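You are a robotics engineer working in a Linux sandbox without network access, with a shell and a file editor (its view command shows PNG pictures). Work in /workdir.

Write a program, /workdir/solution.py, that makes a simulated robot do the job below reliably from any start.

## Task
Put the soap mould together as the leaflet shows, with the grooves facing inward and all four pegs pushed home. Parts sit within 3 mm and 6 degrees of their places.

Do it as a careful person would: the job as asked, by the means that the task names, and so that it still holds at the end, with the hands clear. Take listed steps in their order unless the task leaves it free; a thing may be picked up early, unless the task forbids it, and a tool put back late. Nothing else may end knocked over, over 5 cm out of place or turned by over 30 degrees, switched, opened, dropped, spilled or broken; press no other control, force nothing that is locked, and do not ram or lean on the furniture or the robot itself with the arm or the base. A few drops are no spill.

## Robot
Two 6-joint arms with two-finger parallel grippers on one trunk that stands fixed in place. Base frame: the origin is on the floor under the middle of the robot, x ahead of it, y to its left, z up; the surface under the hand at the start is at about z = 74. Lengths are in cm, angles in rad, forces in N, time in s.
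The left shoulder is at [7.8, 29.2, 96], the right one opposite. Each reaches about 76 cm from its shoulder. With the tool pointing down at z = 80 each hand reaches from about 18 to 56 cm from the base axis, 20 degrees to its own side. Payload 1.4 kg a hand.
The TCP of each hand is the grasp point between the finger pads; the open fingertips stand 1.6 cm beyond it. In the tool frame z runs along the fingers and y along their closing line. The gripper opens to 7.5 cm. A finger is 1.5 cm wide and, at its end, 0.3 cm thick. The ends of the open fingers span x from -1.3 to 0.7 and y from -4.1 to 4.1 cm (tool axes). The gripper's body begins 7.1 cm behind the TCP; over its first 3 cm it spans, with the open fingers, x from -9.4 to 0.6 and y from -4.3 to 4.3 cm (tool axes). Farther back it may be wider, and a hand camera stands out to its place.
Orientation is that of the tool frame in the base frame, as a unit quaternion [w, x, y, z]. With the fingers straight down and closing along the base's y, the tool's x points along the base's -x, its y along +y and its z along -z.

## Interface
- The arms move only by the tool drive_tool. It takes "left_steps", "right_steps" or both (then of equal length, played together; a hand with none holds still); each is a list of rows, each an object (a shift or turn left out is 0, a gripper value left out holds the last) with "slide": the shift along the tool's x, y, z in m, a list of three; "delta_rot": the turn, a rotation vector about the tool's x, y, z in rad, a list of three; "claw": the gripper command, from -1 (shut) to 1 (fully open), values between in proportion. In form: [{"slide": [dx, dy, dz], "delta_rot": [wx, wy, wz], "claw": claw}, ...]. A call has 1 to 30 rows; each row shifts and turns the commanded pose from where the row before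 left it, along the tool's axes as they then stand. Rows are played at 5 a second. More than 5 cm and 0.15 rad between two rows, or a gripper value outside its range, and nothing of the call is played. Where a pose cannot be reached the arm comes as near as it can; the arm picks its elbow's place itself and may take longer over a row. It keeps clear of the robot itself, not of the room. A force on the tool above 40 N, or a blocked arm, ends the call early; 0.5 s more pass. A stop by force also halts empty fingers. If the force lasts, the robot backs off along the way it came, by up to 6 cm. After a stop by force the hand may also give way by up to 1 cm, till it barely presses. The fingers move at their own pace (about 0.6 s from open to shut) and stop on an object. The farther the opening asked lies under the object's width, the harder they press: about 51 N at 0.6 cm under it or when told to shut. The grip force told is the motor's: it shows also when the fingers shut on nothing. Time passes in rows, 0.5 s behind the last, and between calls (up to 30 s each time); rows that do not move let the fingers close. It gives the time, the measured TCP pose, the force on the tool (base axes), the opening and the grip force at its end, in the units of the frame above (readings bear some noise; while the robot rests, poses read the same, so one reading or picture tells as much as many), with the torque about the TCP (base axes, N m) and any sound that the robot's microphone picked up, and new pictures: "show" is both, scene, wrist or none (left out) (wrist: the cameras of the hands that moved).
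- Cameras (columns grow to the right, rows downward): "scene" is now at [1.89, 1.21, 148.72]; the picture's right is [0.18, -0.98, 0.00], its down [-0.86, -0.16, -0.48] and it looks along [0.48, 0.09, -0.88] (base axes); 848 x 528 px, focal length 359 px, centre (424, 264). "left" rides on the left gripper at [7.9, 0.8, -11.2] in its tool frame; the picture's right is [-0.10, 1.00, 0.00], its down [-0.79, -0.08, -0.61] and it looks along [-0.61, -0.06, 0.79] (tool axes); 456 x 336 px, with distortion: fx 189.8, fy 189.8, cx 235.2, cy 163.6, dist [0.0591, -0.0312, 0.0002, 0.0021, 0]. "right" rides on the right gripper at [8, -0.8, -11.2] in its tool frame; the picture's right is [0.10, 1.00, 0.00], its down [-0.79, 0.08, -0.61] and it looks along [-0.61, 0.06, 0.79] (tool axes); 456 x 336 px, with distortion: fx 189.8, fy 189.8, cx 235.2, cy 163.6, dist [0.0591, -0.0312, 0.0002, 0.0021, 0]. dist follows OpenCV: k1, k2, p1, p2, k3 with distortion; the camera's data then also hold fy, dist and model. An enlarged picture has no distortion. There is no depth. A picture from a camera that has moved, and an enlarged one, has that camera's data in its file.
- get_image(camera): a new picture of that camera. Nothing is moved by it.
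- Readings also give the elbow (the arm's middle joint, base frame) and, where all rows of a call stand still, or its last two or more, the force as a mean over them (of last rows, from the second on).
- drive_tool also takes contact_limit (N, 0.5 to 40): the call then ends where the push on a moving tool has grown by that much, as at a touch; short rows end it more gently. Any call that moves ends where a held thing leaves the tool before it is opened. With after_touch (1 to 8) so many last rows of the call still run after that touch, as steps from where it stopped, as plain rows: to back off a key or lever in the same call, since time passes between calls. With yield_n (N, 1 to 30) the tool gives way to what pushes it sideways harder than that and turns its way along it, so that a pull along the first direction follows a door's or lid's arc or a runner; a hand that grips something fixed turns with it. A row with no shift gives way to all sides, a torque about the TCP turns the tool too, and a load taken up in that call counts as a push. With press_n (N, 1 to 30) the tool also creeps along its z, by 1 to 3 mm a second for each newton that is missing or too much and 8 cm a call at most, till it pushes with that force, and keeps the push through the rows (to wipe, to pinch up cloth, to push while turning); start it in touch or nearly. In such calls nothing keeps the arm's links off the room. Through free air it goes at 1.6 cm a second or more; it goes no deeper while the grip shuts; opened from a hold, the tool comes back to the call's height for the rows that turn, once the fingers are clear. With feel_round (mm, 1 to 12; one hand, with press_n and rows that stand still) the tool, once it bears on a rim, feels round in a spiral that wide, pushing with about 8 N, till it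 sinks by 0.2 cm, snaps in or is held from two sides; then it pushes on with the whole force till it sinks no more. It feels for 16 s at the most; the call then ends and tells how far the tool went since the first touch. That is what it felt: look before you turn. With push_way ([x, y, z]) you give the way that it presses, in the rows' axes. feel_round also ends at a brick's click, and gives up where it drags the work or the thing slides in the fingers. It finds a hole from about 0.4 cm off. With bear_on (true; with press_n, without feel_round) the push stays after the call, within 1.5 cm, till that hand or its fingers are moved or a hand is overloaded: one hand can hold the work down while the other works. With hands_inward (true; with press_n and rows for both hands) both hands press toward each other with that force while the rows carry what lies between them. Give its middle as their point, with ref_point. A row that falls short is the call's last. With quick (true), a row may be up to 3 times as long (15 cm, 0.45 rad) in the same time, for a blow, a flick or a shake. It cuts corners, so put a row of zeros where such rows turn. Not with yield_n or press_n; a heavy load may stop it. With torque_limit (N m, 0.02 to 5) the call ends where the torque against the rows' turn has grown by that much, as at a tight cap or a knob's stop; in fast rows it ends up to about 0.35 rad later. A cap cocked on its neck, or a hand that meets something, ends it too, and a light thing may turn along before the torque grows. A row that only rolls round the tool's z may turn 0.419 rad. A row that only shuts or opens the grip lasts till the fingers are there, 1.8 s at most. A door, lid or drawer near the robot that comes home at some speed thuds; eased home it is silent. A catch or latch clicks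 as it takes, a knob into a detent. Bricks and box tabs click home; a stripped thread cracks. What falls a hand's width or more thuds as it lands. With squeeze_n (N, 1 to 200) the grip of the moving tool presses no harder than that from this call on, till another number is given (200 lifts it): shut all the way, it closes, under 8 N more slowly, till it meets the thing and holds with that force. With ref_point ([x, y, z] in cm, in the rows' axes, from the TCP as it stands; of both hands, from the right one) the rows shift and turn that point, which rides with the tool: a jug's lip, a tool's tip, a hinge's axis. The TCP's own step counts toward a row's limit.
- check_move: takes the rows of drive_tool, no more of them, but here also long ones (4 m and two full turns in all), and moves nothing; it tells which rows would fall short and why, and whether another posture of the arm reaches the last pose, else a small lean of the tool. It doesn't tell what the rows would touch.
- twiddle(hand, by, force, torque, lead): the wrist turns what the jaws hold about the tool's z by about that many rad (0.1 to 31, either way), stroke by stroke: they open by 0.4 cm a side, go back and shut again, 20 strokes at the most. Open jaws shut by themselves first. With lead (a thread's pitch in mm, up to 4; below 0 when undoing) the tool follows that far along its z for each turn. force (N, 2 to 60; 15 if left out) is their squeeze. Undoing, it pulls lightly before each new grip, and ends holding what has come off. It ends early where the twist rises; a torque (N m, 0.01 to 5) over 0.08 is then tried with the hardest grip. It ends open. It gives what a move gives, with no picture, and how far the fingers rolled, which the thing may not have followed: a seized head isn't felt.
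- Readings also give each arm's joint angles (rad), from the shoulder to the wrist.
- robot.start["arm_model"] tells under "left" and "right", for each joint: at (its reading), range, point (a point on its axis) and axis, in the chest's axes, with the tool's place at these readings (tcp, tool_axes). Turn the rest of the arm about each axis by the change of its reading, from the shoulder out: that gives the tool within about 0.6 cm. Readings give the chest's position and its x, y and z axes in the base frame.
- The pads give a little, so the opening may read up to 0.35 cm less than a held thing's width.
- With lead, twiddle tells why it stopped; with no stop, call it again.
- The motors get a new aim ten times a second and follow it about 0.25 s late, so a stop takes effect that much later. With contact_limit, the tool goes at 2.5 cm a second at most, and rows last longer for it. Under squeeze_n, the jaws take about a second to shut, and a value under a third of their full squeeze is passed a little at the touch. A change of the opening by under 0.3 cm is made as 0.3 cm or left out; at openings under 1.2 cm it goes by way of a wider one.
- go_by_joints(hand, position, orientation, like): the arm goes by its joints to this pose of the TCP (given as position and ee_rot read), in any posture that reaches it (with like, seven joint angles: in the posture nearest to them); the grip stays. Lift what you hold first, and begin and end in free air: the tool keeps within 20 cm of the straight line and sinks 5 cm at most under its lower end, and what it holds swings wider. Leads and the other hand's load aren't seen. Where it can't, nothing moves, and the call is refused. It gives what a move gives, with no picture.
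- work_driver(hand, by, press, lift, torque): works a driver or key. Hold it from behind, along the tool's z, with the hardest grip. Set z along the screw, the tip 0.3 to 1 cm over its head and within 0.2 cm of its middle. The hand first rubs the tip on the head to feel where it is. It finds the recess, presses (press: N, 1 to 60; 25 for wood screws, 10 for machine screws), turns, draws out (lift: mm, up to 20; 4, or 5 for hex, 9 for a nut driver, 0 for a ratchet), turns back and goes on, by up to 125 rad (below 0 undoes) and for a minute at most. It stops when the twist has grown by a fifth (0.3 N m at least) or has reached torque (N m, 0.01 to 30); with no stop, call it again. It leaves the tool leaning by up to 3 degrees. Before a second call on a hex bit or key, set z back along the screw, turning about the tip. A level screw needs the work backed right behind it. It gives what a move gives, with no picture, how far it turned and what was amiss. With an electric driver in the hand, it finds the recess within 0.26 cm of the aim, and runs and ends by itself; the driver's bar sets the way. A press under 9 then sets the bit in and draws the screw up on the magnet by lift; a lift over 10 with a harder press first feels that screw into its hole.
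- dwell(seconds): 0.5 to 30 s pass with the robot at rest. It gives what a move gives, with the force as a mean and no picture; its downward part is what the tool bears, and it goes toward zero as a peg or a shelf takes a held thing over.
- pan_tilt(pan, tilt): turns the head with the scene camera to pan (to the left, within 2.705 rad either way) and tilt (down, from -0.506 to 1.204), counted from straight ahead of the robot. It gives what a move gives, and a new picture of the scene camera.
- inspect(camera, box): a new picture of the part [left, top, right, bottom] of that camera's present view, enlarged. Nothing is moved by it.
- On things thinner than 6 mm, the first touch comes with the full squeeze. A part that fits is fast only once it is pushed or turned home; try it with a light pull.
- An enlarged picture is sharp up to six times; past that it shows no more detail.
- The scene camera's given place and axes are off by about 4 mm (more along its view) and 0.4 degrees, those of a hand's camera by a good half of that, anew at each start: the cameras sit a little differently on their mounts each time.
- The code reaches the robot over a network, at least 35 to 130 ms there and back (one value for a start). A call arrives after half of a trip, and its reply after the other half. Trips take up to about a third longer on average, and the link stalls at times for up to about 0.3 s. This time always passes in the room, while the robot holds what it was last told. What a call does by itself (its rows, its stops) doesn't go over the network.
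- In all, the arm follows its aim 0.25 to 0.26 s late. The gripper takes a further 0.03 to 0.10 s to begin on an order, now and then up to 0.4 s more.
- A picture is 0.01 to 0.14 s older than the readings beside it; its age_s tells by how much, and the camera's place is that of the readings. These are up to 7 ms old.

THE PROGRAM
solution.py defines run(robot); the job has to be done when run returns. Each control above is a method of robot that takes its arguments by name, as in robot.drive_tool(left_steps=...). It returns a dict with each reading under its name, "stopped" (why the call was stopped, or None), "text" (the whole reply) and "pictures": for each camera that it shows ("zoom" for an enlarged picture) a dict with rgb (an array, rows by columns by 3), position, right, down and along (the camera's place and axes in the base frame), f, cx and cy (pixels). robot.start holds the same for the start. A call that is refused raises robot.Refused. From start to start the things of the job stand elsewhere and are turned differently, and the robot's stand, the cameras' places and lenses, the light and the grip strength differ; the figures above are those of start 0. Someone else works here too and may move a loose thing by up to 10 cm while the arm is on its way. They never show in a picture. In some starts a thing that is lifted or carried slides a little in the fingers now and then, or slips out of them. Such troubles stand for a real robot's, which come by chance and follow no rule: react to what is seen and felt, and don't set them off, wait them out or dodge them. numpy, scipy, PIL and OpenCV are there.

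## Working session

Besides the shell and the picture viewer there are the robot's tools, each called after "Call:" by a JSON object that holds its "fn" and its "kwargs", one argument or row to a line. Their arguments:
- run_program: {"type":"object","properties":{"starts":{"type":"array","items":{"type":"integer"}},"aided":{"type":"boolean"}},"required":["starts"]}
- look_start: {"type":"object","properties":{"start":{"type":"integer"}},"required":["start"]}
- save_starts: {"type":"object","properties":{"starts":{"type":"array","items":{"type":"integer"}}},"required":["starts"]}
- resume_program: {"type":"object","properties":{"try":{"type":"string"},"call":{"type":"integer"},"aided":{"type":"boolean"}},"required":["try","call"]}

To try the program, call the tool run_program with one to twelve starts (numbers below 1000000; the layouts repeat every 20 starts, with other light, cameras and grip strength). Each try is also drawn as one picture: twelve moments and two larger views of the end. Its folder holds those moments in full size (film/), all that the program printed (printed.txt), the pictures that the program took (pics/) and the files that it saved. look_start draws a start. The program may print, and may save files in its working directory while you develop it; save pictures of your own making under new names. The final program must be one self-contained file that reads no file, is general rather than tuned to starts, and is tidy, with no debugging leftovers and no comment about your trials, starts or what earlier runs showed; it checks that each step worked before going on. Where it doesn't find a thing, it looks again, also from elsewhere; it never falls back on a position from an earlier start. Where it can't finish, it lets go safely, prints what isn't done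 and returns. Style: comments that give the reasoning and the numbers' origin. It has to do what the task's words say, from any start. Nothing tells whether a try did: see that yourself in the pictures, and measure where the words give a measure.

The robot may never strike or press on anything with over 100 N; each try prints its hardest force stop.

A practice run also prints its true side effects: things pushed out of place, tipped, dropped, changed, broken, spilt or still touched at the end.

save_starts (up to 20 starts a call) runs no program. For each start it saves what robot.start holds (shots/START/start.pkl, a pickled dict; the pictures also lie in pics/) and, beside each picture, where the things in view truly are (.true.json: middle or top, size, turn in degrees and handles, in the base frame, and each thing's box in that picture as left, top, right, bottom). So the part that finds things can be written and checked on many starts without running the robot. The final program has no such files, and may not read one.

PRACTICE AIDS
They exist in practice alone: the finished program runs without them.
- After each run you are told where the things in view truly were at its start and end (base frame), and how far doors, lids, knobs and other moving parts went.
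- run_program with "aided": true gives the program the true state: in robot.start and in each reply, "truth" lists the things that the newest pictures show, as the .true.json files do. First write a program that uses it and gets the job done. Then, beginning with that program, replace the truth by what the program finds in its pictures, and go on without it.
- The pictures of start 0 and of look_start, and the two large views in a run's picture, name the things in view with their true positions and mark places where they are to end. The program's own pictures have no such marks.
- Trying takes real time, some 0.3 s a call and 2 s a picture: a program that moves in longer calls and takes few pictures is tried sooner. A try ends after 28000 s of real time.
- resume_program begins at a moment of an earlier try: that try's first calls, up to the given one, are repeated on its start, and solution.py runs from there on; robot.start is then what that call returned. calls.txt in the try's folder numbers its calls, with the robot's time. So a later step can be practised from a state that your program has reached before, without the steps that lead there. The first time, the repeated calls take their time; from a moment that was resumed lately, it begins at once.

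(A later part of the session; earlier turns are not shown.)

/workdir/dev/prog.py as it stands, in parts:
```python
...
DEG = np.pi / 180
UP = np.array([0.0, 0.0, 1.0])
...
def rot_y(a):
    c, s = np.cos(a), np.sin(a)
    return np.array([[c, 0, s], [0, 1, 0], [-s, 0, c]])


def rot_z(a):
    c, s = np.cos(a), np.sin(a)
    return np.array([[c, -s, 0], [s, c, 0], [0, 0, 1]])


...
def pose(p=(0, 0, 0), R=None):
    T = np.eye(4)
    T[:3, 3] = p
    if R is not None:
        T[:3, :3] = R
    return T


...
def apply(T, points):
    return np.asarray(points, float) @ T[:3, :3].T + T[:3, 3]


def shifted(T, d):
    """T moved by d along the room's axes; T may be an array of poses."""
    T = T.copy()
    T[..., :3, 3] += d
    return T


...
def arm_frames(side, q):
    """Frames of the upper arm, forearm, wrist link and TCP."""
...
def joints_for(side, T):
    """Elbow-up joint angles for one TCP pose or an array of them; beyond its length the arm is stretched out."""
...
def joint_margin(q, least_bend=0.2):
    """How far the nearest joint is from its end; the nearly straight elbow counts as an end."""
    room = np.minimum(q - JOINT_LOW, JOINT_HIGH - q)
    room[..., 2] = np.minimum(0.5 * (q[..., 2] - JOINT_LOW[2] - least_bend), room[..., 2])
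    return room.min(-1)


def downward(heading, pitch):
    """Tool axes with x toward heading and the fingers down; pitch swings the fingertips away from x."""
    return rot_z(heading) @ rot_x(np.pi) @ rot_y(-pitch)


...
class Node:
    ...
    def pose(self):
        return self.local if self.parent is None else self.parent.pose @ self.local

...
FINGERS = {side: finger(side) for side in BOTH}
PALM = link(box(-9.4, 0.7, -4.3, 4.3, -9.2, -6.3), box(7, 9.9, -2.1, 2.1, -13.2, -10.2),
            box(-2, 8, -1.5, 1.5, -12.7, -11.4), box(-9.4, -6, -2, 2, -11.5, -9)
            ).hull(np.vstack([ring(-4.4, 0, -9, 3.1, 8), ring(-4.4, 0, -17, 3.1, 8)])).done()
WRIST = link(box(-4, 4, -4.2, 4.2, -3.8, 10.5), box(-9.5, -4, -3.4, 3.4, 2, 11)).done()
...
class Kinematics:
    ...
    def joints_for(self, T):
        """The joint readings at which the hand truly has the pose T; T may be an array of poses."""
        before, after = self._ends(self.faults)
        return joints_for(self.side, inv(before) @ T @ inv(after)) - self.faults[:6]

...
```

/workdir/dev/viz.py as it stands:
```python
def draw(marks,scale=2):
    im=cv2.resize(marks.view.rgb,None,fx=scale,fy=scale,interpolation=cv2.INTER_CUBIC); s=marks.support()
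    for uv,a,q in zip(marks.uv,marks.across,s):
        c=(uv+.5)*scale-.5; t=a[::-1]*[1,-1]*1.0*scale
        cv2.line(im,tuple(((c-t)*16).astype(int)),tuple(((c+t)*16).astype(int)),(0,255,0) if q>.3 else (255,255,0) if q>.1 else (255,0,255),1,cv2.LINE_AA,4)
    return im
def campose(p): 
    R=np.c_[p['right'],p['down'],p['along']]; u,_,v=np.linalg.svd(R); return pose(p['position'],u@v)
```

```bash
cd /workdir; cat src/i_hands.py
```

```text
# ---------------------------------------------------------------------------
# Handling: travelling, taking a part, and bringing it into a seat by sight.
# ---------------------------------------------------------------------------

class Handling:
    TRIES = 14, 6               # at getting a part past the rim of its seat, and at getting it on inside

    def __init__(self, world):
        self.world, self.parked, self.wary = world, set(), True

    # -- travelling ---------------------------------------------------------

    @staticmethod
    def outline(arm):
        """Corners of the hand and its load, in the hand's frame."""
        nodes = [arm.hand] + arm.fingers + [arm.load] * (arm.load is not None)
        return np.vstack([apply(inv(arm.hand.pose) @ node.pose, node.shape.vertices) for node in nodes])

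    @staticmethod
    def raised(arm, T, rise):
        """The joints for T lifted straight up by so much, or as far as the arm reaches."""
        rises = np.linspace(max(rise, 0), 0, 25)
        joints = arm.model.joints_for(shifted(np.tile(T, (len(rises), 1, 1)), np.outer(rises, UP)))
        margin = joint_margin(joints, least_bend=0.12)
        return joints[(margin >= min(0.02, margin.max())).argmax()]

    def travel(self, arm, goal, opening=None):
        """Go up and swing over everything on the table, to stop above the goal."""
        if joint_margin(self.raised(arm, goal, 12), least_bend=0.12) < -0.02:
            raise Trouble(f"a pose is out of the {arm.side} arm's reach")
        for other in self.world.arms:
            if other is not arm:
                self.park(other)
        self._swing(arm, goal, opening)

    def park(self, arm):
        if arm not in self.parked:
            self._swing(arm, arm.model.pose_at(arm.resting), None)
            self.parked.add(arm)

    def _swing(self, arm, goal, opening):
        self.parked.discard(arm)
        outline, world = self.outline(arm), self.world
        first, last = (np.clip(self.raised(arm, T, SAFE_Z - apply(T, outline)[:, 2].min()), JOINT_LOW, JOINT_HIGH)
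                       for T in (arm.hand.pose, goal))

        def between(share, lift, fold):
            # Turning the shoulder lifts the hand even at full stretch; bending the elbow draws it in.
            q = first + (last - first) * share + np.array([0, -lift, 0, 0, 0, 0]) \
                + fold * np.sin(np.pi * share) * np.array([0, -0.55, 1, -0.45, 0, 0])
            return np.clip(q, JOINT_LOW + 0.01, JOINT_HIGH - 0.01)

        def clear(lift, fold):
            points = np.array([apply(arm.model.pose_at(between(share, lift, fold)), outline)
                               for share in np.linspace(0, 1, 13)])
            low = points[2:-2][points[2:-2, :, 2] < TABLE_Z + 30]
            return points[..., 2].min() > SAFE_Z - 0.4, world.charted(world.from_other, low).min(initial=9) > 0

        for fold in (0, 0.35, 0.7):
            lift = next((lift for lift in np.arange(0, 0.4, 0.025) if clear(lift, fold)[0]), 0.4)
            if clear(lift, fold)[1]:
                break
        poses = arm.straight(arm.aim, tool_pose(arm.side, first), 2.5)
        if lift:
            poses += arm.swung(first, between(0, lift, fold))
        poses += arm.spaced(lambda share: tool_pose(arm.side, between(share, lift, fold)))
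        if lift:
            poses += arm.swung(between(1, lift, fold), last)
        self.check(arm, arm.play(poses, opening))
        self.check_free(arm)

    @staticmethod
    def check(arm, stopped):
        if arm.lost_load:
            raise Trouble(f"the {arm.load.name} is no longer in the {arm.side} hand")
        if stopped:
            raise Trouble(f"the {arm.side} arm stopped: {stopped}")

    @staticmethod
    def check_free(arm):
        """A free hand comes to rest within about 4 mm of its command."""
        distance, angle = apart(arm.aim, arm.reading)
        if distance > 1.0 or angle > 3 * DEG:
            raise Trouble(f"something holds the {arm.side} hand back")

    def go(self, arm, *goals, row_cm=1.5):
        """A straight move through free air."""
        short = apart(arm.hand.pose, goals[-1])[0] < 1
        self.check(arm, arm.move(*goals, row_cm=row_cm))
        self.check_free(arm)
        if short:
            arm.learn_sag()

    # -- looking ------------------------------------------------------------

    def look(self, arm, middle, doubts, close_ups=(), head_f=1300, starts=10, pressing=False):
        """Measure the hand, and the frames in doubts, with the hand's camera and the head's. A hand that is pressing
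        on something bends away from its readings."""
        world = self.world
        views = [world.hand_view(arm)]
        views += [world.hand_view(arm, point, 2.2) for point in close_ups
                  if views[0].shows(views[0].pixels(point)[0], -15)]
        views.append(world.head_view(middle, head_f))
        near = [thing for thing in world.things() if thing.shape.gap(apply(inv(thing.pose), [middle]))[0] < 18]
        far, fits = bool(arm.unseen > 15), []
        for more, starts in [(0, 40 if far else starts), (0.2, 60)] + [(1.0, 120)] * far:
            # A right match has a support of 0.2 to 0.6 in the hand's view, a match with the wrong edges about 0.1.
            doubt = arm.doubt() + (more + 0.08 * pressing) * doubt_of(1, 2.5)
            fits.append(Fit(views, near or [world.base], world.bodies(), {arm.hand: doubt, **doubts},
                            starts, rounds=4, load=arm.load))
            fits[-1].undo()
            if fits[-1].support(view=0)[0] > (0.3 if far else 0.17):
                break
            log("weak", *fits[-1].support(view=0))
        fit = max(fits, key=lambda fit: fit.support(view=0)[0] - 0.02 * fits.index(fit))
        # Someone may have moved a thing. Right after a survey only those that are measured are held to this.
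        for thing in world.loose():
            support, count = fit.support(*world.group(thing))
            if count > 40 and support < (0.2 if thing in doubts else 0.12 * self.wary):
                log("missing", thing.name, support, count, fit)
                raise Trouble(f"the {thing.name} is not where it was")
        support, count = fit.support(view=0)
        if count > 40 and support < 0.15:
            log("lost", support, count, fit)
            raise Trouble(f"the {arm.side} hand's camera does not show what it should")
        fit.redo()
        arm.seen()
        return fit

    def look_at(self, arm, thing, share=0.4):
        """Measure the hand against a thing that is not held; share is 1 if that has not been seen for a while."""
        root = thing.chain()[-1]
        if self.world.holder(thing):
            doubts = {thing: share * doubt_of(0.3, 1.5)}
        else:
            doubts = {root: share * root.doubt(0.3, 1.2), **self.world.play_in(root, share)}
        doubts.setdefault(thing, doubt_of([0.1, 0.06, 0.06], [1.5, 0.5, 0.4]))
        return self.look(arm, apply(thing.pose, thing.shape.bounds.mean(0)), doubts)

    def look_at_load(self, arm, seat, slid=0.1, swung=0.3, pressing=False):
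        """Measure the load against the seat. Since the last look it may have slid along the fingers (cm) and swung
        between the pads (degrees); held by a round piece, it swings more easily."""
        part, before = arm.load, arm.grasp.local
        swing = swung + 1.5 * (part.kind == "peg")
        doubts = {arm.grasp: doubt_of([0.03 + 0.1 * slid + 0.01 * swung, 0.03, slid], [0.4, swing, 0.3])}
        if arm.grip.rough:
            doubts = {arm.grasp: doubt_of(slid, 1 + 10 * slid)}
        if seat.parent is not None:
            doubts.update({seat.parent: flat_doubt(0.12, 0.4), **self.world.play_in(seat.parent, min(3 * slid, 1))})
        for holder in seat.holders:
            holder.part.pose = holder.nominal
            doubts[holder.part] = doubt_of([0.07, 0.07, 0.001], [0.3, 0.01, 0.2])
        reach = 0.9 * part.shape.bounds[1, 0]
        ends = [apply(part.pose, [s * reach, 0, 1]) for s in (BOTH if reach > 1 else [0])]
        fit = self.look(arm, apply(part.pose, [0, 0, 1]), doubts, ends, head_f=60000 / (2 * reach + 14),
                        starts=40 if swung > 1 else 10, pressing=pressing)
        support, count = fit.support(part)
        if support < 0.2 * part.plainness and count > 10 and (not pressing or seat.short_by(part) > seat.depth - 0.5):
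            # A wide search finds some match anywhere, so it is believed only if that is plainly the better one.
            wide = Fit(fit.views, [part], self.world.bodies(), {arm.grasp: doubt_of([0.5, 0.05, 0.8], [1, 10, 1])}, 80, 4)
            log("wide", support, *wide.support(), own_step(before, arm.grasp.local), wide)
            if wide.support()[0] < max(1.7 * support, 0.25 * part.plainness):
                wide.undo()
        arm.grip.pose = inv(part.pose) @ arm.hand.pose

    def get_acquainted(self, arm):
        """First look over the base: how far off the readings are, and where the camera truly sits on the hand."""
        world, root = self.world, ARM_ROOT[arm.side]
        toward = world.base.pose[:3, 3] + [0, arm.sign * 12, 0] - root
        out = unit(toward * [1, 1, 0])
        place = root * [1, 1, 0] + out * min(toward @ out, 42) + UP * TABLE_Z
        for opening in (FULL_OPENING, 4.0, 6.0):
            self.travel(arm, pose(place, downward(np.arctan2(-out[1], -out[0]), 10 * DEG)), opening)
            self.look(arm, place, {})
            seen_at = arm.camera.pose
            view = world.hand_view(arm, arm.hand.pose[:3, 3], 2.2)
            arm.camera.local = arm.mount
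            fit = Fit([view], arm.fingers, world.bodies(), {arm.camera: doubt_of(0.25, 0.15)}, starts=40, rounds=4)
            log("mount", own_step(arm.mount, arm.camera.local), *fit.support(), fit)
            arm.hand.pose = seen_at @ inv(arm.camera.local)
            arm.model.learn(arm.joints, arm.hand.pose, 1.0)
            if fit.support()[0] > 0.33:
                break
        arm.acquainted = True

    def look_round(self):
        """Look for lost things with the hands' cameras, which see behind what hides them from the head."""
        world = self.world
        for arm, heading in itertools.product(world.arms, (-45, -10, 25)):
            if arm.load is None and arm.acquainted and not all(thing.found for thing in world.loose()):
                out = rot_z(arm.sign * heading * DEG)[:, 0]
                place = ARM_ROOT[arm.side] * [1, 1, 0] + out * 44 + UP * (TABLE_Z + 22)
                self.travel(arm, pose(place, downward(np.arctan2(-out[1], -out[0]), 35 * DEG)), FULL_OPENING)
                view = self.look(arm, place * [1, 1, 0] + UP * TABLE_Z, {}).views[0]
                world.search_all(TableMap([view]))

    # -- taking -------------------------------------------------------------

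    def come_down(self, arm, thing, goal, opening):
        """Bring the empty hand over a thing and then down to the pose goal(), which follows that thing."""
        if self.world.holder(thing):
            self._swing(arm, backed_off(goal(), Handover.WAIT), opening)
        else:
            self.travel(arm, backed_off(goal()), opening)
        self.look_at(arm, thing, 1.0)
        for _ in range(3):
            self.go(arm, backed_off(goal()), row_cm=2.5)
            self.look_at(arm, thing)
            distance, angle = apart(backed_off(goal()), arm.hand.pose)
            if distance < 0.6 and angle < 2 * DEG:
                break
        for _ in range(3):
            self.go(arm, goal(), row_cm=1.0)
            self.look_at(arm, thing)
            distance, angle = apart(goal(), arm.hand.pose)
            if distance < 0.25 and angle < 1 * DEG:
                break

    def seize(self, hop):
        arm, part, grip = hop.arm, hop.part, hop.grip

        def on(frame):
            return frame.pose @ pose(R=rot_z(hop.start)) @ grip.pose

        def goal():
            # A part that leans in its stand is set upright by the closing fingers.
            upright = on(part.seat if part.parent in self.world.stands else part)
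            return upright @ pose(own_step(upright, on(part))[:3] * [1, 0, 1])

        self.come_down(arm, part, goal, grip.opening)
        off = own_step(on(part), arm.hand.pose)
        arm.set_opening(0)
        if abs(arm.gap - grip.width + 0.1) > 0.35:
            gap = arm.gap
            if gap < grip.width / 2 and not self.world.holder(part):
                self.world.lose(part)
            arm.set_opening(grip.opening)
            self.go(arm, backed_off(arm.hand.pose), row_cm=1.0)
            raise Trouble(f"the fingers closed to {gap:.1f} cm on the {part.name}")
        if part.seat is not None:
            part.seat.release()
        # The pads centre the part and turn it parallel to themselves.
        arm.load, arm.grip = part, copy.copy(grip)
        arm.grip.pose = grip.pose @ pose(off[:3] * [1, 0, 1], rot_y(off[4]))
        arm.grasp.local = pose(grip.pad)
        part.ride_on(arm.grasp)
        part.pose = arm.hand.pose @ inv(arm.grip.pose)

    def take(self, hop):
        seat = hop.part.seat
        self.seize(hop)
        way, depth = (UP, 0.0) if seat is None else (seat.pose[:3, :3] @ seat.way, seat.depth)
        self.go(hop.arm, shifted(hop.arm.hand.pose, way * (depth + 0.8)), row_cm=0.8)

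    def hand_over(self, plan):
        """Pick up a lying part, if it is not yet held, and pass it upright to the other hand."""
        giver, part = plan.give.arm, plan.part
        if giver.load is None:
            self.take(plan.give)
        air = Seat("the air", part.kind, None, plan.place)
        self.travel(giver, plan.place @ giver.grip.pose)
        self.look_at_load(giver, air, 0.35, 2.0)
        self.go(giver, plan.place @ giver.grip.pose)
        try:
            self.seize(plan.take)
        except Trouble:
            plan.take.arm.move(backed_off(plan.take.arm.hand.pose, plan.WAIT))
            self.park(plan.take.arm)
            raise
        giver.load = None
        giver.set_opening(giver.grip.opening + 0.8)
        self.go(giver, backed_off(giver.hand.pose, plan.WAIT))
        self.park(giver)

    def pull(self, pull):
        """Draw a thing nearer and find out where it has got to."""
        arm, thing, distance = pull.arm, pull.thing, pull.distance
        self.come_down(arm, thing, lambda: pull.hand(-pull.BEHIND), FULL_OPENING)
        touch, command, drawn = pull.hand(), pull.hand(-pull.BEHIND), -pull.BEHIND
        while drawn < distance - 0.4:
            # The wrist gives way, which lifts the fingertips; each step makes up for that.
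            off = step_between(touch, arm.hand.pose)[:3]
            command = shifted(command, pull.way * min(distance - drawn, 1.2) - UP * 0.7 * off[2])
            self.check(arm, arm.move(command, row_cm=0.6))
            drawn = step_between(touch, arm.hand.pose)[:3] @ pull.way
            log("pulled", drawn, off[2], arm.force)
            if apart(command, arm.hand.pose)[0] > 6:
                break
        free = pull.hand(drawn - pull.BEHIND)
        thing.pose = pull.outcome(max(drawn, 0))
        self.go(arm, shifted(free, UP * 0.3), backed_off(free))
        self.world.refind(thing, 1.0, 5)

    # -- placing ------------------------------------------------------------

    @staticmethod
    def hand_at(hop, out, aside=(0, 0, 0)):
        """The hand's pose with its load that far short of home."""
        seat, place = hop.seat, pose(hop.seat.way * out + aside)
        if seat.sideways and out < 0:
            # A push from the side bends the wrist, 28 cm up. Bending it the other way keeps the board upright.
            place = pose(UP * 28 + aside, rot_x(-out / 28)) @ pose(UP * -28)
        return seat.pose @ place @ pose(R=rot_z(hop.turn)) @ hop.arm.grip.pose

    def put(self, hop):
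        arm, seat = hop.arm, hop.seat
        # Side boards and pegs come down a little outside of what they have to pass.
        passing = seat.sideways or seat.kind == "peg" and bool(seat.holders)
        wide, entry = np.array([0, -0.7 * passing, 0]), seat.depth + 0.3
        self.travel(arm, self.hand_at(hop, entry, wide + UP))
        self.look_at_load(arm, seat, 0.35, 1.0)
        low = self.hand_at(hop, entry, wide + UP * (0.4 if passing else 0.7))
        self.go(arm, arm.model.pose_at(self.raised(arm, low, arm.hand.pose[2, 3] - low[2, 3] - 1.5)), low, row_cm=2.0)
        self.look_at_load(arm, seat, 0.15)
        try:
            if seat.depth:
                self.go(arm, self.hand_at(hop, entry, UP * 0.15 * seat.sideways), row_cm=0.5)
                self.look_at_load(arm, seat)
            self.work_in(hop)
        except Trouble:
            if not arm.lost_load:
                arm.move(self.hand_at(hop, entry + 0.5))
            raise
        self.let_go(arm, seat)

    def press_home(self, hop):
        """Take hold of a part that stands proud of its seat and push it in."""
        self.seize(hop)
        try:
            self.look_at_load(hop.arm, hop.seat)
            self.work_in(hop)
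        finally:
            self.let_go(hop.arm, hop.seat)

    def work_in(self, hop):
        """Move the load home in stages. The fits are about as close as the arm's scatter, so a part may catch on a
        rim; it is then drawn back and tried again a little to one side."""
        arm, part, seat = hop.arm, hop.part, hop.seat
        # The arm yields 1 cm to 25 N from below but to 2.5 N from the side; `give` makes a firm, harmless push.
        # Stages of 1.56 times that also meet the second rim of a short divider, half way down, with that push.
        give = 1.5 if seat.sideways else 0.55
        stages = [*np.arange(seat.depth - give, 0, -1.56 * give), -0.6 * give]
        hover = UP * 0.05 * seat.sideways       # a side board slides more easily just off the base
        across = np.array([[1, 0, 0], np.cross(seat.way, [1, 0, 0]) * (0.5 if seat.sideways else 1)])
        stage, failures = sum(out > max(seat.short_by(part), 0) for out in stages), collections.Counter()
        again = False
        while stage < len(stages):
            out, tries, at_rim = stages[stage], failures[stage], stage == 0 and seat.depth > 0
            if tries > self.TRIES[not at_rim]:
                raise Trouble(f"the {part.name} does not go into its seat")
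            # The tries spread out like the seeds of a sunflower. Inside the seat it takes more to shift the part,
            # and one that sticks there is pushed up to twice as hard.
            radius = (0.045 if at_rim else 0.11) * np.sqrt(max(tries - 1, 0))
            aside = hover + radius * np.array([np.cos(2.4 * tries), np.sin(2.4 * tries)]) @ across
            harder = 0 if at_rim else give * min(tries / 3, 1)
            if again:
                back = min(np.inf if at_rim else seat.short_by(part) + 0.6 * give, seat.depth + 0.3)
                self.check(arm, arm.move(self.hand_at(hop, back, aside), row_cm=give))
                if at_rim:
                    arm.learn_sag()
            self.check(arm, arm.move(self.hand_at(hop, out - harder, aside), row_cm=0.6 * give))
            # Caught at one end, a part swings between the pads under some 5 N, and the hand hardly lags.
            allowed = seat.slack if out < 0 else out + 0.6 * give
            if out < 0 or stage < 2 or seat.short_by(part) > allowed - 0.1:
                self.look_at_load(arm, seat, 0.08, 3, pressing=True)
            log("stage", out, "try", tries, "short", seat.short_by(part), own_step(self.hand_at(hop, out), arm.hand.pose), arm.force)
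            again = seat.short_by(part) > allowed
            if again and seat.short_by(part) > max(seat.depth - 0.8, seat.depth / 2):
                stage = 0
            failures[stage] += again
            stage += not again

    def let_go(self, arm, seat):
        part, grip = arm.load, arm.grip
        # The push is taken off first, or the hand would spring on when the fingers open.
        self.check(arm, arm.move(shifted(arm.hand.pose, seat.pose[:3, :3] @ seat.way * -0.05)))
        arm.set_opening(grip.opening)
        arm.load, part.fallen = None, False
        part.ride_on(None)
        if seat.parent is None:
            part.pose = pose([*part.pose[:2, 3], seat.pose[2, 3]], rot_z(yaw_of(part.pose)))
        else:
            part.pose = seat.pose
            seat.take(part)
        self.go(arm, backed_off(arm.hand.pose), row_cm=1.0)
        self.look_at(arm, part, 0.4 if seat.parent is self.world.base else 1.0)
        log("let go", part.name, own_step(seat.pose, part.pose))

    def lay_down(self, arm):
        """The last resort: lower the load on to a free stretch of the table, the way it was taken, and let go."""
        part, grip, obstacles = arm.load, arm.grip, Obstacles(self.world, [arm.load])
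        turned = part.shape.vertices @ grip.attitude.T
        hovering = pose([*-turned[:, :2].mean(0), 0.6 - turned[:, 2].min()], grip.attitude)
        places = sorted((seat.pose @ hovering for seat in free_places(self.world, part)),
                        key=lambda T: -joint_margin(arm.model.joints_for(T @ grip.pose)))
        hand = next(T @ grip.pose for T in places if obstacles.room_for_part(T, part.shape) > 0.5
                    and obstacles.lets_in(T @ grip.pose, grip.opening, 0.4))
        self.travel(arm, hand)
        arm.move(hand, shifted(hand, UP * -0.6))
        arm.set_opening(grip.opening)
        self.world.lose(part)
        arm.load = None
        self.go(arm, backed_off(arm.hand.pose))
```

```bash
cd /workdir; cat src/j_job.py; cat dev/build.py
```

```text
# ---------------------------------------------------------------------------
# The job: the leaflet's steps in their order, and what to do when one fails.
# ---------------------------------------------------------------------------

class Job:
    PATIENCE = 5           # troubles put up with before the job is given up
    BASE_X = 38, 43.5       # with its middle this far ahead, both side boards are in easy reach
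    AWKWARD = 12.5          # a batten's route that costs more is worth a pull

    def __init__(self, robot):
        self.robot, self.world = robot, World(robot)
        self.hands = Handling(self.world)
        self.surveyed = self.arranged = False
        self.pulls, self.presses = collections.Counter(), collections.Counter()
        self.busy_with, self.proud = None, []

    def open_seats(self):
        """The empty seats of the first step that is not finished."""
        empty = ([seat for seat in step if seat.part is None] for step in self.world.steps)
        return next((seats for seats in empty if seats), [])

    def run(self):
        troubles = 0
        while troubles <= self.PATIENCE:
            try:
                if self.advance():
                    break
            except Exception as trouble:
                # Whatever went wrong, the way on is to look at the table afresh.
                print("Trouble:", trouble)
                log("TROUBLE", trouble, "" if isinstance(trouble, Trouble) else _tb.format_exc())
                troubles += 1
                self.surveyed = False
        self.finish()

    def wanted(self, arm):
        """Whether to go on with the arm's load: its turn has come, and the grip on it has not failed twice."""
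        return any(seat.kind == arm.load.kind for seat in self.open_seats()) and arm.load.mishaps[arm, arm.grip.name] < 2

    def advance(self):
        """Do the next thing. Returns whether the mould is finished."""
        world, hands = self.world, self.hands
        log(self)
        strangers = [arm for arm in world.arms if not arm.acquainted]
        carrier = next((arm for arm in world.arms if arm.load is not None), None)
        to_press = [part for part in self.proud if self.presses[part] < 2]
        if not self.surveyed:
            self.take_stock()
        elif strangers:
            hands.get_acquainted(strangers[0])
        elif carrier and not self.wanted(carrier):
            self.set_down(carrier)
        elif not carrier and to_press:
            self.press_home(to_press[0])
        elif not carrier and not self.arranged:
            self.arranged = not self.arrange()
        elif self.open_seats():
            seats = self.open_seats()
            self.next_hop()
            # Each step of the leaflet is checked before the next one covers it.
            self.surveyed, hands.wary = any(seat.part is None for seat in seats), True
        else:
            return True
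        return False

    def take_stock(self):
        """Get the hands out of the way and see where everything is."""
        world, hands = self.world, self.hands
        for arm in world.arms:
            if arm.lost_load:
                world.lose(arm.load)
                arm.load = None
            if arm.load is None and arm not in hands.parked and arm.gap < 2:
                arm.set_opening(2)
            hands.park(arm)
        if world.head is None:
            world.turn_head()
        world.survey()
        hands.wary = False
        if not world.base.found:
            hands.look_round()
        if not world.base.found:
            raise Trouble("the base does not show")
        self.proud = world.examine()
        self.surveyed = True

    # -- bringing things within reach -----------------------------------------

    def batten_cost(self, batten):
        routes = [Planner(self.world, batten, seat, built=True).route(relays=False)
                  for seat in self.world.steps[-1] if seat.part is None]
        return min([route[0].cost for route in routes if route], default=99)

    def pull_batten(self, batten):
        """Pull a batten to where it is easier to take. Returns whether there was such a pull."""
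        here, rated = batten.pose, []
        for pull in pulls_for(self.world, batten, 9) if self.pulls[batten] < 3 else []:
            # The outcome is not certain, so it is rated a centimetre early too.
            costs = []
            for place in [pull.outcome(pull.distance - early) for early in (0, 1)]:
                batten.pose = place
                costs.append(self.batten_cost(batten))
            batten.pose = here
            rated.append((np.mean(costs) + pull.pitch * 3 - pull.distance / 10, pull))
        if rated:
            pull = min(rated, key=lambda found: found[0])[1]
            log("PULL", batten.name, pull.arm.side, pull.along, pull.pitch / DEG, pull.distance, min(r[0] for r in rated))
            self.pulls[batten] += 1
            self.hands.pull(pull)
        return bool(rated)

    def arrange(self):
        """Pull the base or a batten nearer while the mould is not yet in the way. Returns whether one was pulled."""
        world = self.world
        awkward = [part for part in world.of_kind("batten") if part.found and self.batten_cost(part) > self.AWKWARD]
        ahead = world.base.pose[0, 3]
        if self.pulls[world.base] < 2 and (ahead > self.BASE_X[1] or awkward and not self.pulls):
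            pull = max(pulls_for(world, world.base, min(ahead - self.BASE_X[0], 8)), default=None,
                       key=lambda pull: pull.distance - pull.pitch)
            if pull is not None:
                log("PULL base", pull.arm.side, pull.pitch / DEG, pull.distance)
                self.pulls[world.base] += 1
                self.hands.pull(pull)
                return True
        return any(self.pull_batten(batten) for batten in awkward)

    # -- mounting -------------------------------------------------------------

    @staticmethod
    @contextlib.contextmanager
    def trying(hop):
        """A grip counts against itself until it has worked, so that a failed plan is not made again and again."""
        hop.part.mishaps[hop.arm, hop.grip.name] += 1
        yield
        hop.part.mishaps[hop.arm, hop.grip.name] -= 1

    def best_route(self, parts, seats, margin):
        """The seat that is hardest to serve comes first, while the others are still free to set a part down in."""
        best = [min(filter(None, (Planner(self.world, part, seat, margin).route() for part in parts)),
                    key=lambda route: route[0].cost, default=None) for seat in seats]
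        return max(filter(None, best), key=lambda route: route[0].cost, default=None)

    def next_hop(self):
        world, seats = self.world, self.open_seats()
        held = [arm.load for arm in world.arms if arm.load is not None]
        if self.busy_with is not None and self.busy_with[1].part is None and self.busy_with[0] in world.things():
            parts, seats = [self.busy_with[0]], [self.busy_with[1]]
        else:
            parts = held or [part for part in world.of_kind(seats[0].kind)
                             if part in world.things() and part.parent is not world.base]
        route = self.best_route(parts, seats, 0.4) or self.best_route(parts, seats, 0.15)
        if route is None:
            self.busy_with = None
            if any(self.stand_up(part, seats[0]) for part in parts if part.fallen):
                return
            if held:
                return self.set_down(world.holder(held[0]))
            if seats[0].kind == "batten" and any(self.pull_batten(part) for part in parts if not part.fallen):
                return
            self.hands.look_round()
            raise Trouble(f"no {seats[0].kind} can be brought to its place")
        hop = route[0]
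        log("HOP", hop.part.name, hop.arm.side, hop.grip.name, "->", hop.seat.name, hop.cost, len(route))
        self.busy_with = hop.part, route[-1].seat
        with self.trying(hop):
            if not held:
                self.hands.take(hop)
            self.hands.put(hop)

    def stand_up(self, part, seat):
        """Get a part that has fallen over into a hand, upright. Returns whether there was a way."""
        plans = (Handover(self.world, part, seat, margin) for margin in (0.3, 0.1, -0.1))
        plan = next((plan for plan in plans if plan.plan()), None)
        if plan is not None:
            log("HANDOVER", part.name, plan.margin, plan.give.arm.side, plan.give.grip.name, "->", plan.take.grip.name, plan.take.start / DEG, plan.take.cost, plan.place[:3, 3], yaw_of(plan.place) / DEG, tilt_of(plan.place) / DEG)
            with self.trying(plan.give), self.trying(plan.take):
                self.hands.hand_over(plan)
            part.fallen = False
        return plan is not None

    def press_home(self, part):
        route = Planner(self.world, part, part.seat).route(relays=False)
        self.presses[part] += 1
        log("PRESS", part.name, len(route))
        if route:
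            self.surveyed = False
            self.hands.press_home(route[0]._replace(turn=route[0].start))

    # -- ending ---------------------------------------------------------------

    def set_down(self, arm):
        """Stand the arm's load somewhere safe, or else lay it on the bare table."""
        part = arm.load
        seats = [seat for seat in spare_seats(self.world, part) if seat.parent is not self.world.base]
        routes = (Planner(self.world, part, seat).route(relays=False) for seat in seats * (not arm.grip.flat))
        route = min(itertools.islice(filter(None, routes), 10), key=lambda route: route[0].cost, default=None)
        log("SET DOWN", part.name, route and route[0].seat.name)
        self.surveyed = False
        if route and part.mishaps[arm, arm.grip.name] < 4:
            part.mishaps[arm, arm.grip.name] += 1
            self.hands.put(route[0])
        else:
            self.hands.lay_down(arm)

    def finish(self):
        """Let go, get the hands clear and say what is left undone."""
        for arm in self.world.arms:
            for step in (self.set_down, self.hands.lay_down):
                    if arm.load is not None and not arm.lost_load:
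                        step(arm)
                self.hands.park(arm)
        undone = [seat.name for seat in sum(self.world.steps, []) if seat.part is None or seat.part in self.proud]
        if undone or not self.surveyed:
            print("Not done:", ", ".join(undone) or "the last check of the mould")


def run(robot):
    Job(robot).run()
import glob,re,sys
def source(final):
    s='\n\n'.join(open(f).read().rstrip('\n')+'\n' for f in sorted(glob.glob('/workdir/src/[a-z]_*.py')))
    if final: s=''.join(l for l in s.splitlines(True) if not l.lstrip().startswith('log('))
    return s
if __name__=='__main__':
    a=sys.argv[1:]+[None,None]
    if a[0]=='final': open('/workdir/solution.py','w').write(source(True))
    else:
        # usage: build.py [state file|-] [stop at kind]; the program text is embedded so that later edits do not affect queued tries
        text=source(False)+'\n'+open('/workdir/dev/viz.py').read().split('def campose')[0]+open('/workdir/dev/hooks.py').read()
        open('/workdir/dev/prog.py','w').write(text)
        open('/workdir/solution.py','w').write("import sys,types\nprog=sys.modules['prog']=types.ModuleType('prog')\nexec(compile(%r,'/workdir/dev/prog.py','exec'),prog.__dict__)\ndef run(robot): prog.dev_run(robot,%r,%r)\n"%(text,None if a[0]=='-' else a[0],a[1]))
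```

```bash
cd /workdir; cat dev/hooks.py; cat dev/fall0.py; cat dev/drops.json; cat dev/lg.sh; cat dev/ed.py; ls runs; df -h /workdir | tail -1
```

```text
# dev only: logging, picture saving and state saving, wrapped round the program's classes
import time as _time, pickle as _pickle, traceback as _tb, os as _os
_T0=_time.time(); _LOG=open('log.txt','w'); _N=[0]; _CALLS=[0]; _STOP=[None]; _PICS=[]
def _f(x):
    if isinstance(x,Fit): return _save(x)
    if isinstance(x,np.ndarray):
        if x.shape==(6,): return '['+' '.join(f'{v:5.2f}' for v in x[:3])+' |'+' '.join(f'{v:4.1f}' for v in x[3:]/DEG)+']'
        return '['+' '.join(f'{v:.2f}' for v in x.ravel())+']'
    if isinstance(x,(float,np.floating)): return f'{x:.2f}'
    return str(x)
class _Stop(BaseException): pass
class _P(_pickle.Pickler):
    def persistent_id(self,o):
        if isinstance(o,_Robot): return ('robot',)
        if isinstance(o,TableMap): return ('none',)
        if isinstance(o,Shape): return ('shape',next(k for k,v in _shapes().items() if v is o))
        if isinstance(o,np.ndarray) and o.ndim==3 and o.dtype==np.uint8: return ('rgb',o.shape)
def _shapes(): return {**SHAPES,**FINGERS,'palm':PALM,'w':WRIST,'f':FOREARM_LINK,'u':UPPER_LINK}
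def _load(path,robot):
    class U(_pickle.Unpickler):
        def persistent_load(self,p): return robot if p[0]=='robot' else None if p[0]=='none' else _shapes()[p[1]] if p[0]=='shape' else np.zeros(p[1],np.uint8) if p[0]=='rgb' else grips_for(p[1])[p[2]]
    return U(open(path,'rb') if isinstance(path,str) else path).load()
def log(*a):
    if len(a)==1 and isinstance(a[0],Job):
        _P(open(f'state_{_CALLS[0]}.pkl','wb')).dump(a[0]); a=('STATE',_CALLS[0],'open',[s.name for s in a[0].open_seats()][:1],len(a[0].open_seats()))
        print(f'{_time.time()-_T0:4.0f}',*map(_f,a),file=_LOG,flush=True)
        if _os.path.exists('/workdir/STOP') or _STOP[0] and a[3] and a[3][0].startswith(_STOP[0]): raise _Stop
        return
    print(f'{_time.time()-_T0:4.0f}',*map(_f,a),file=_LOG,flush=True)
def _save(fit):
    _N[0]+=1
    ims=[draw(m,1) for m in fit.marks]; H=max(i.shape[0] for i in ims); left=np.zeros((max(H,338*len(ims[:-1])),460,3),np.uint8)
    for j,i in enumerate(ims[:-1]): left[338*j:338*j+i.shape[0],:i.shape[1]]=i[:,:460]
    right=np.zeros((left.shape[0],852,3),np.uint8); right[:ims[-1].shape[0],:ims[-1].shape[1]]=ims[-1]
    cv2.imwrite(f'look{_N[0]:03d}.jpg',np.hstack([left,right])[:,:,::-1],[1,85])
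    return f'look {_N[0]}'
_look=Handling.look
def _look2(self,arm,middle,doubts,*a,**k):
    before={n:n.local for n in [arm.hand]+list(doubts)}; un=arm.unseen
    f=open(f'pre{_N[0]+1:03d}.pkl','wb'); _P(f).dump((self,arm,middle,doubts,a,k)); _PICS.clear()
    try: fit=_look(self,arm,middle,doubts,*a,**k)
    finally: _pickle.dump([{**p,'rgb':cv2.imencode('.jpg',p['rgb'],[1,95,cv2.IMWRITE_JPEG_SAMPLING_FACTOR,cv2.IMWRITE_JPEG_SAMPLING_FACTOR_444])[1]} for p in _PICS],f); f.close()
    first=next(iter(doubts),None); low=min([(fit.support(p)[0],p.name) for p in fit.parts if fit.support(p)[1]>40],default=(1,''))
    log('  ',fit,f'{arm.side[0]} un {un:.0f} sup',' '.join(f'{m.support().mean() if len(m.uv) else 0:.2f}' for m in fit.marks),f'low {low[0]:.2f}','hand',own_step(before[arm.hand],arm.hand.local),
        *([first.name,own_step(before[first],first.local),f'{fit.support(first if first in fit.parts else arm.load)[0]:.2f}' if first in fit.parts or arm.load else ''] if first else []))
    return fit
Handling.look=_look2
_play=Arm.play
def _play2(self,poses,opening=None,**k):
    r0=self.reading; s=_play(self,poses,opening,**k)
    log(f'   move {self.side[0]} {len(poses)}',*([f'open {opening:.1f}'] if opening is not None else []),f'gap {self.gap:.2f}','by',step_between(r0,poses[-1])[:3],'lag',step_between(poses[-1],self.reading),'F',self.force.round(0).astype(int).tolist(),s or '')
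    return s
Arm.play=_play2
# practice drops: dev/drops.json maps a start to {"stop": kind, "drops": [[kind, nth lift of that kind, rise, tilt, shift]]}
import json as _json
_CFG=_json.load(open('/workdir/dev/drops.json')).get(_os.getcwd().split('start')[-1],{}); _LIFTS=collections.Counter()
_take=Handling.take
def _take2(self,hop):
    _take(self,hop); _LIFTS[hop.part.kind]+=1; arm=hop.arm
    for kind,n,rise,tilt,shift in _CFG.get('drops',[]):
        if (kind,n)==(hop.part.kind,_LIFTS[kind]):
            T=arm.model.pose_at(self.raised(arm,arm.hand.pose,rise)); ax=hop.part.pose[:3,0] if kind!='peg' else arm.hand.pose[:3,1]
            arm.move(T,nudged(T,np.r_[shift,0,ax*tilt*DEG]),row_cm=2.5); log('DROP',hop.part.name)
            arm.set_opening(4); arm.set_opening(0); self.check(arm,None)
Handling.take=_take2
class _Robot:
    def __init__(s,r): s._r=r; s.start=r.start; s.Refused=r.Refused
    def __getattr__(s,n):
        def call(**k):
            _CALLS[0]+=1; r=getattr(s._r,n)(**k)
            if n=='inspect': _PICS.append(dict(r['pictures']['zoom']))
            for key in r:
                if any(w in key for w in ('sound','heard','microphone')): log('   SOUND',key,r[key])
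            return r
        return call
def dev_run(robot,resume,stop=None):
    R=_Robot(robot); _STOP[0]=stop or _CFG.get('stop')
    try:
        if resume:
            job=_load('/workdir/'+resume,R); _CALLS[0]=int(resume.split('_')[-1][:-4])
            _CFG.pop('drops',None)
        else: job=Job(R)
        job.run()
    except _Stop: print('stopped on purpose')
    except Exception: log(_tb.format_exc()); raise
    log('END',_CALLS[0])
# offline: survey with recorded tiles, then plan a hand-over
import sys,json,glob
sys.path.insert(0,'/workdir/dev')
from replay import *
def pics(run,call,n=6):
    """the first n enlarged pictures after that call"""
    before=sum('inspect' in l for l in open(f'/workdir/runs/{run}/calls.txt').read().splitlines()[:int(call)]); out=[]
    for f in sorted(glob.glob(f'/workdir/runs/{run}/pics/*_zoom.png'),key=lambda f:int(f.split('/')[-1].split('_')[0]))[before:before+n]:
        d=json.load(open(f[:-3]+'json')); d['rgb']=cv2.imread(f)[:,:,::-1].copy(); out.append(d)
    return out
def upgrade(job):
    for p in [job.world.base]+job.world.stands+job.world.parts:
        p.__dict__.setdefault('fallen',False); p.__dict__.setdefault('mishaps',collections.Counter())
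    for a in job.world.arms:
        if not hasattr(a,'model'): a.model=Kinematics(a.side); a.resting=np.array([a.sign*1.35,0.1,1.7,1.3,0,0])
def show(world,things,name='a'):
    ims=[]
    for t in things:
        v=max(world.map.views,key=lambda v:np.minimum(v.pixels(t.pose[:3,3])[0],v.size-v.pixels(t.pose[:3,3])[0]).min())
        m=Marks(v,[t],world.bodies(),4); m.search(np.full(len(m.uv),4.)); ims.append(prog.draw(m,1))
    cv2.imwrite(f'/workdir/tmp/{name}.png',np.hstack(ims)[:,:,::-1])
if __name__=='__main__':
    run,call=sys.argv[1],sys.argv[2]
    r=R(); job=prog._load(f'/workdir/runs/{run}/state_{call}.pkl',r); upgrade(job); w=job.world; r.pics=pics(run,call)
    prog._LOG=sys.stdout
    for a in w.arms:
        if a.lost_load: w.lose(a.load); a.load=None
        a.hand.local=a.model.pose_at(a.resting)
        for n,f in zip(a.links,arm_frames(a.side,a.resting)): n.local=f
    t0=time.time(); w.survey(); print('survey',time.time()-t0)
    fallen=[p for p in w.parts if p.fallen]; show(w,fallen)
    for p in fallen:
        seat=next(s for st in w.steps for s in st if s.kind==p.kind and s.part is None)
        t0=time.time(); print('route',len(Planner(w,p,seat).route()),time.time()-t0)
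        for margin in (0.3,0.1,-0.1):
            t0=time.time(); H=Handover(w,p,seat,margin); ok=H.plan(); print(margin,ok,time.time()-t0,[(a.side,[(round(float(c),1),g.name) for c,g in H._picks(a)[:3]]) for a in w.arms])
            if ok: print(H.give.arm.side,H.give.grip.name,'->',H.take.grip.name,H.take.start,H.take.cost,H.place[:3,3],yaw_of(H.place)/DEG,tilt_of(H.place)/DEG); break
{"33":{"stop":"peg","drops":[["end board",1,6,30,[0,0]],["side board",2,6,-30,[0,0]]]},
 "34":{"stop":"peg","drops":[["end board",2,7,-30,[0,0]],["side board",1,7,30,[0,0]]]}}
#!/bin/bash
# short digest of a log
grep -E "HOP|HANDOVER|DROP|SET DOWN|fallen|wide|PRESS|let go|TROUBLE|missing|search|PULL|SOUND|stopped|Error|END|mount" runs/$1/log.txt | cut -c1-${2:-170}
def sub(p,*pairs):
    p='/workdir/'+p; s=open(p).read()
    for a,b in zip(pairs[::2],pairs[1::2]):
        assert s.count(a)==1,(p,a,s.count(a))
        s=s.replace(a,b)
    open(p,'w').write(s)
002_start1
003_start0
004_start0
005_start0
006_start0
007_start0
008_start0
008_start1
008_start2
008_start3
008_start4
008_start5
008_start6
008_start7
008_start8
008_start9
009_start10
009_start11
009_start12
009_start13
009_start14
009_start15
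009_start16
009_start17
009_start18
009_start19
010_start0
011_start0
012_start0
013_start0
014_start0
015_start0
016_start0
017_start21
017_start22
017_start23
017_start24
018_start25
018_start26
018_start27
018_start28
018_start29
018_start30
018_start31
018_start32
019_start33
019_start34
020_start33
020_start34
/dev/vda        252G  6.8G   75G   9% /
```

```bash
cd /workdir; dev/lg.sh 018_start26 140 | grep -v "let go" | head -40; ls runs/018_start26/*.pkl | grep state | head -8; cat dev/replay.py | head -30
```

```text
  18 search base True [47.73 6.90 73.33] 85.94
  26 search long rack True [50.21 40.29 73.42] 6.39
  34 search short rack True [41.93 -34.90 73.46] -19.91
  38 search side board 1 True [49.87 32.13 73.55] -179.81
  39 search side board 2 True [48.95 27.83 73.53] 177.23
  49 search end board 1 True [56.47 -13.82 73.43] -4.72
  49 search end board 2 True [51.93 -19.02 73.47] -1.85
  55 search batten 1 True [50.98 54.69 73.73] 29.48
  55 search batten 2 True [64.50 8.61 73.53] -84.77
  60 search peg block True [57.24 -36.09 73.61] -5.05
  80 mount [ 0.17 -0.37  0.44 | 0.0 -0.0 -0.0] 0.44 83 look 2
  90 mount [-0.28  0.13  0.36 |-0.0 -0.0  0.1] 0.33 81 look 4
  91 PULL base left 30.00 6.00
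 127 PULL batten 2 left -12 35.00 4.50 8.26
 132 missing batten 2 0.17 239 look 8
 132 TROUBLE the batten 2 is not where it was
 144 search batten 2 True [69.45 5.39 74.00] -82.93
 147 HOP end board 2 right at 0, heading 180, pitch 10 -> a free place at (36, 6) 8.00 2
 190 HOP end board 2 left at 0, heading 0, pitch 10 -> end board at (13, 0) 4.00 1
 249 HOP end board 1 right at 0, heading 180, pitch 20 -> end board at (-13, 0) 4.18 1
 314 HOP side board 1 left at 0, heading 0, pitch 10 -> a free place at (33, 48) 9.89 2
 356 HOP side board 1 left at 2, heading 180, pitch -15 -> side board at (0, 8) 5.83 1
 424 HOP side board 2 left at 2, heading 0, pitch 35 -> side board at (0, -8) 6.23 1
 501 HOP peg 3 right at 0, heading 0, pitch 20 -> peg at (-13, 9) 8.21 2
 571 HOP peg 3 left at 0, heading 0, pitch 15 -> peg at (13, -9) 4.04 1
 655 HOP peg 1 right at 0, heading 0, pitch 30 -> peg at (13, 9) 4.97 1
 738 HOP peg 2 right at 0, heading 0, pitch 20 -> peg at (-13, -9) 4.18 1
 799 HOP peg 4 right at 0, heading 0, pitch 20 -> peg at (-13, 9) 4.18 1
 872 HOP long divider 1 left at 0, heading 0, pitch 10 -> long divider at (0, -3) 4.00 1
 939 HOP long divider 2 left at 0, heading 0, pitch 10 -> long divider at (0, 3) 4.00 1
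1020 HOP short divider 1 right at -1, heading 0, pitch 45 -> short divider at (7, 0) 6.31 1
1137 HOP short divider 2 right at 0, heading 0, pitch 30 -> short divider at (2, 0) 4.87 1
1554 TROUBLE the short divider 2 does not go into its seat
1578 HOP short divider 2 right at 0, heading 0, pitch 30 -> short divider at (2, 0) 4.91 1
1895 TROUBLE the short divider 2 does not go into its seat
1915 HOP short divider 2 right at 0, heading 0, pitch 30 -> short divider at (2, 0) 4.90 1
2247 TROUBLE the short divider 2 does not go into its seat
2267 HOP short divider 2 right at 0, heading 0, pitch 30 -> short divider at (2, 0) 4.99 1
2665 TROUBLE the short divider 2 does not go into its seat
2684 HOP short divider 2 right at 0, heading 0, pitch 30 -> short divider at (2, 0) 5.32 1
runs/018_start26/state_0.pkl
runs/018_start26/state_1048.pkl
runs/018_start26/state_1060.pkl
runs/018_start26/state_1196.pkl
runs/018_start26/state_1208.pkl
runs/018_start26/state_122.pkl
runs/018_start26/state_13.pkl
runs/018_start26/state_1360.pkl
# replay.py RUN N... : redo looks offline with the present source
import sys,types,pickle,io,glob,os,time
sys.path.insert(0,'/workdir/dev'); import build
prog=sys.modules['prog']=types.ModuleType('prog'); os.chdir('/workdir/tmp')
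exec(compile(build.source(False)+'\n'+open('/workdir/dev/viz.py').read().split('def campose')[0]+open('/workdir/dev/hooks.py').read(),'prog','exec'),prog.__dict__)
from prog import *
np.set_printoptions(precision=2,suppress=True,linewidth=170)
class R:
    def inspect(s,**k): return {'pictures':{'zoom':s.pics.pop(0)}}
def state(run,n):
    r=R(); f=open(f'/workdir/runs/{run}/pre{int(n):03d}.pkl','rb'); S=prog._load(f,r)
    r.pics=[{**p,'rgb':cv2.imdecode(p['rgb'],1)} for p in pickle.load(f)]; return S
if __name__=='__main__':
    for n in sys.argv[2:]:
        h,arm,middle,doubts,a,k=state(sys.argv[1],n); t0=time.time()
        first=next(iter(doubts),None)
        if first in h.world.stands: doubts={first:doubts[first],**h.world.play_in(first)}
        before={d:d.local for d in doubts}
        try:
            fit=h.look(arm,middle,doubts,*a,**k)
            for d in doubts: print(d.name,prog._f(own_step(before[d],d.local)),np.round(fit.support(d if d in fit.parts else arm.load),2))
        except Trouble as e: print(e)
        print(f'{time.time()-t0:.1f}s')
```

```bash
cd /workdir; grep STATE runs/018_start26/log.txt | head -8; cat > tmp/reach.py <<'E'
import sys; sys.path.insert(0,'/workdir/dev')
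from replay import *
# farthest fingertip reach at table height for hand rolls and leans, with the palm/wrist above the table
for roll in (0,30,60,90,115):
  out=[]
  for lean in range(20,80,5):
    best=0
    for r in np.arange(50,75,0.25):
        R=rot_y(-lean*DEG)@downward(np.pi,0)@rot_z(roll*DEG)
        T=pose([6+r,30,75],R)
        tips=apply(T,np.vstack([FINGERS[1].vertices+[0,0.0,0],FINGERS[-1].vertices]))
        T=shifted(T,UP*(74.45-tips[:,2].min()))
        q=joints_for('left',T)
        if joint_margin(q)>0.06:
            fr=arm_frames('left',q); low=min(apply(T,PALM.vertices)[:,2].min(),apply(fr[2],WRIST.vertices)[:,2].min())
            best=(round(float(apply(T,[0,0,1.6])[0]-6),1),round(float(low-74),1))
    out.append((lean,best))
  print(roll,out)
E
python tmp/reach.py
```

```text
   0 STATE 0 open ['end board at (-13, 0)'] 2
  63 STATE 9 open ['end board at (-13, 0)'] 2
  80 STATE 13 open ['end board at (-13, 0)'] 2
  90 STATE 18 open ['end board at (-13, 0)'] 2
 126 STATE 40 open ['end board at (-13, 0)'] 2
 132 STATE 43 open ['end board at (-13, 0)'] 2
 145 STATE 50 open ['end board at (-13, 0)'] 2
 145 STATE 50 open ['end board at (-13, 0)'] 2
0 [(20, (57.3, 7.9)), (25, (59.4, 7.2)), (30, (61.8, 6.1)), (35, (63.9, 4.8)), (40, (66.0, 3.6)), (45, (67.9, 2.3)), (50, (69.7, 1.0)), (55, (71.3, -0.3)), (60, (72.6, -1.6)), (65, (74.0, -2.9)), (70, (74.8, -4.2)), (75, (75.5, -5.4))]
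30 [(20, (57.8, 7.2)), (25, (59.9, 6.7)), (30, (62.3, 6.2)), (35, (64.4, 5.0)), (40, (66.3, 3.8)), (45, (68.1, 2.5)), (50, (70.0, 1.2)), (55, (71.6, -0.1)), (60, (72.9, -1.4)), (65, (74.0, -2.6)), (70, (74.8, -3.9)), (75, (75.5, -5.1))]
60 [(20, (59.3, 6.7)), (25, (61.4, 6.1)), (30, (63.5, 5.5)), (35, (65.7, 4.9)), (40, (67.5, 4.3)), (45, (69.1, 3.6)), (50, (70.7, 2.8)), (55, (72.3, 2.1)), (60, (73.4, 1.0)), (65, (74.5, -0.2)), (70, (75.0, -1.3)), (75, (75.5, -2.4))]
90 [(20, (61.3, 6.5)), (25, (63.4, 5.9)), (30, (65.5, 5.3)), (35, (67.4, 4.6)), (40, (69.0, 3.9)), (45, (70.6, 3.2)), (50, (72.0, 2.4)), (55, (73.3, 1.7)), (60, (74.1, 0.9)), (65, (74.7, 0.1)), (70, (75.3, -0.6)), (75, (75.3, -1.1))]
115 [(20, (63.0, 5.3)), (25, (65.2, 4.5)), (30, (67.0, 3.6)), (35, (68.9, 2.6)), (40, (70.5, 1.7)), (45, (71.9, 0.8)), (50, (73.2, -0.2)), (55, (74.3, -0.4)), (60, (75.1, -0.5)), (65, (75.7, -0.6)), (70, (76.3, -0.8)), (75, (76.3, -0.9))]
```

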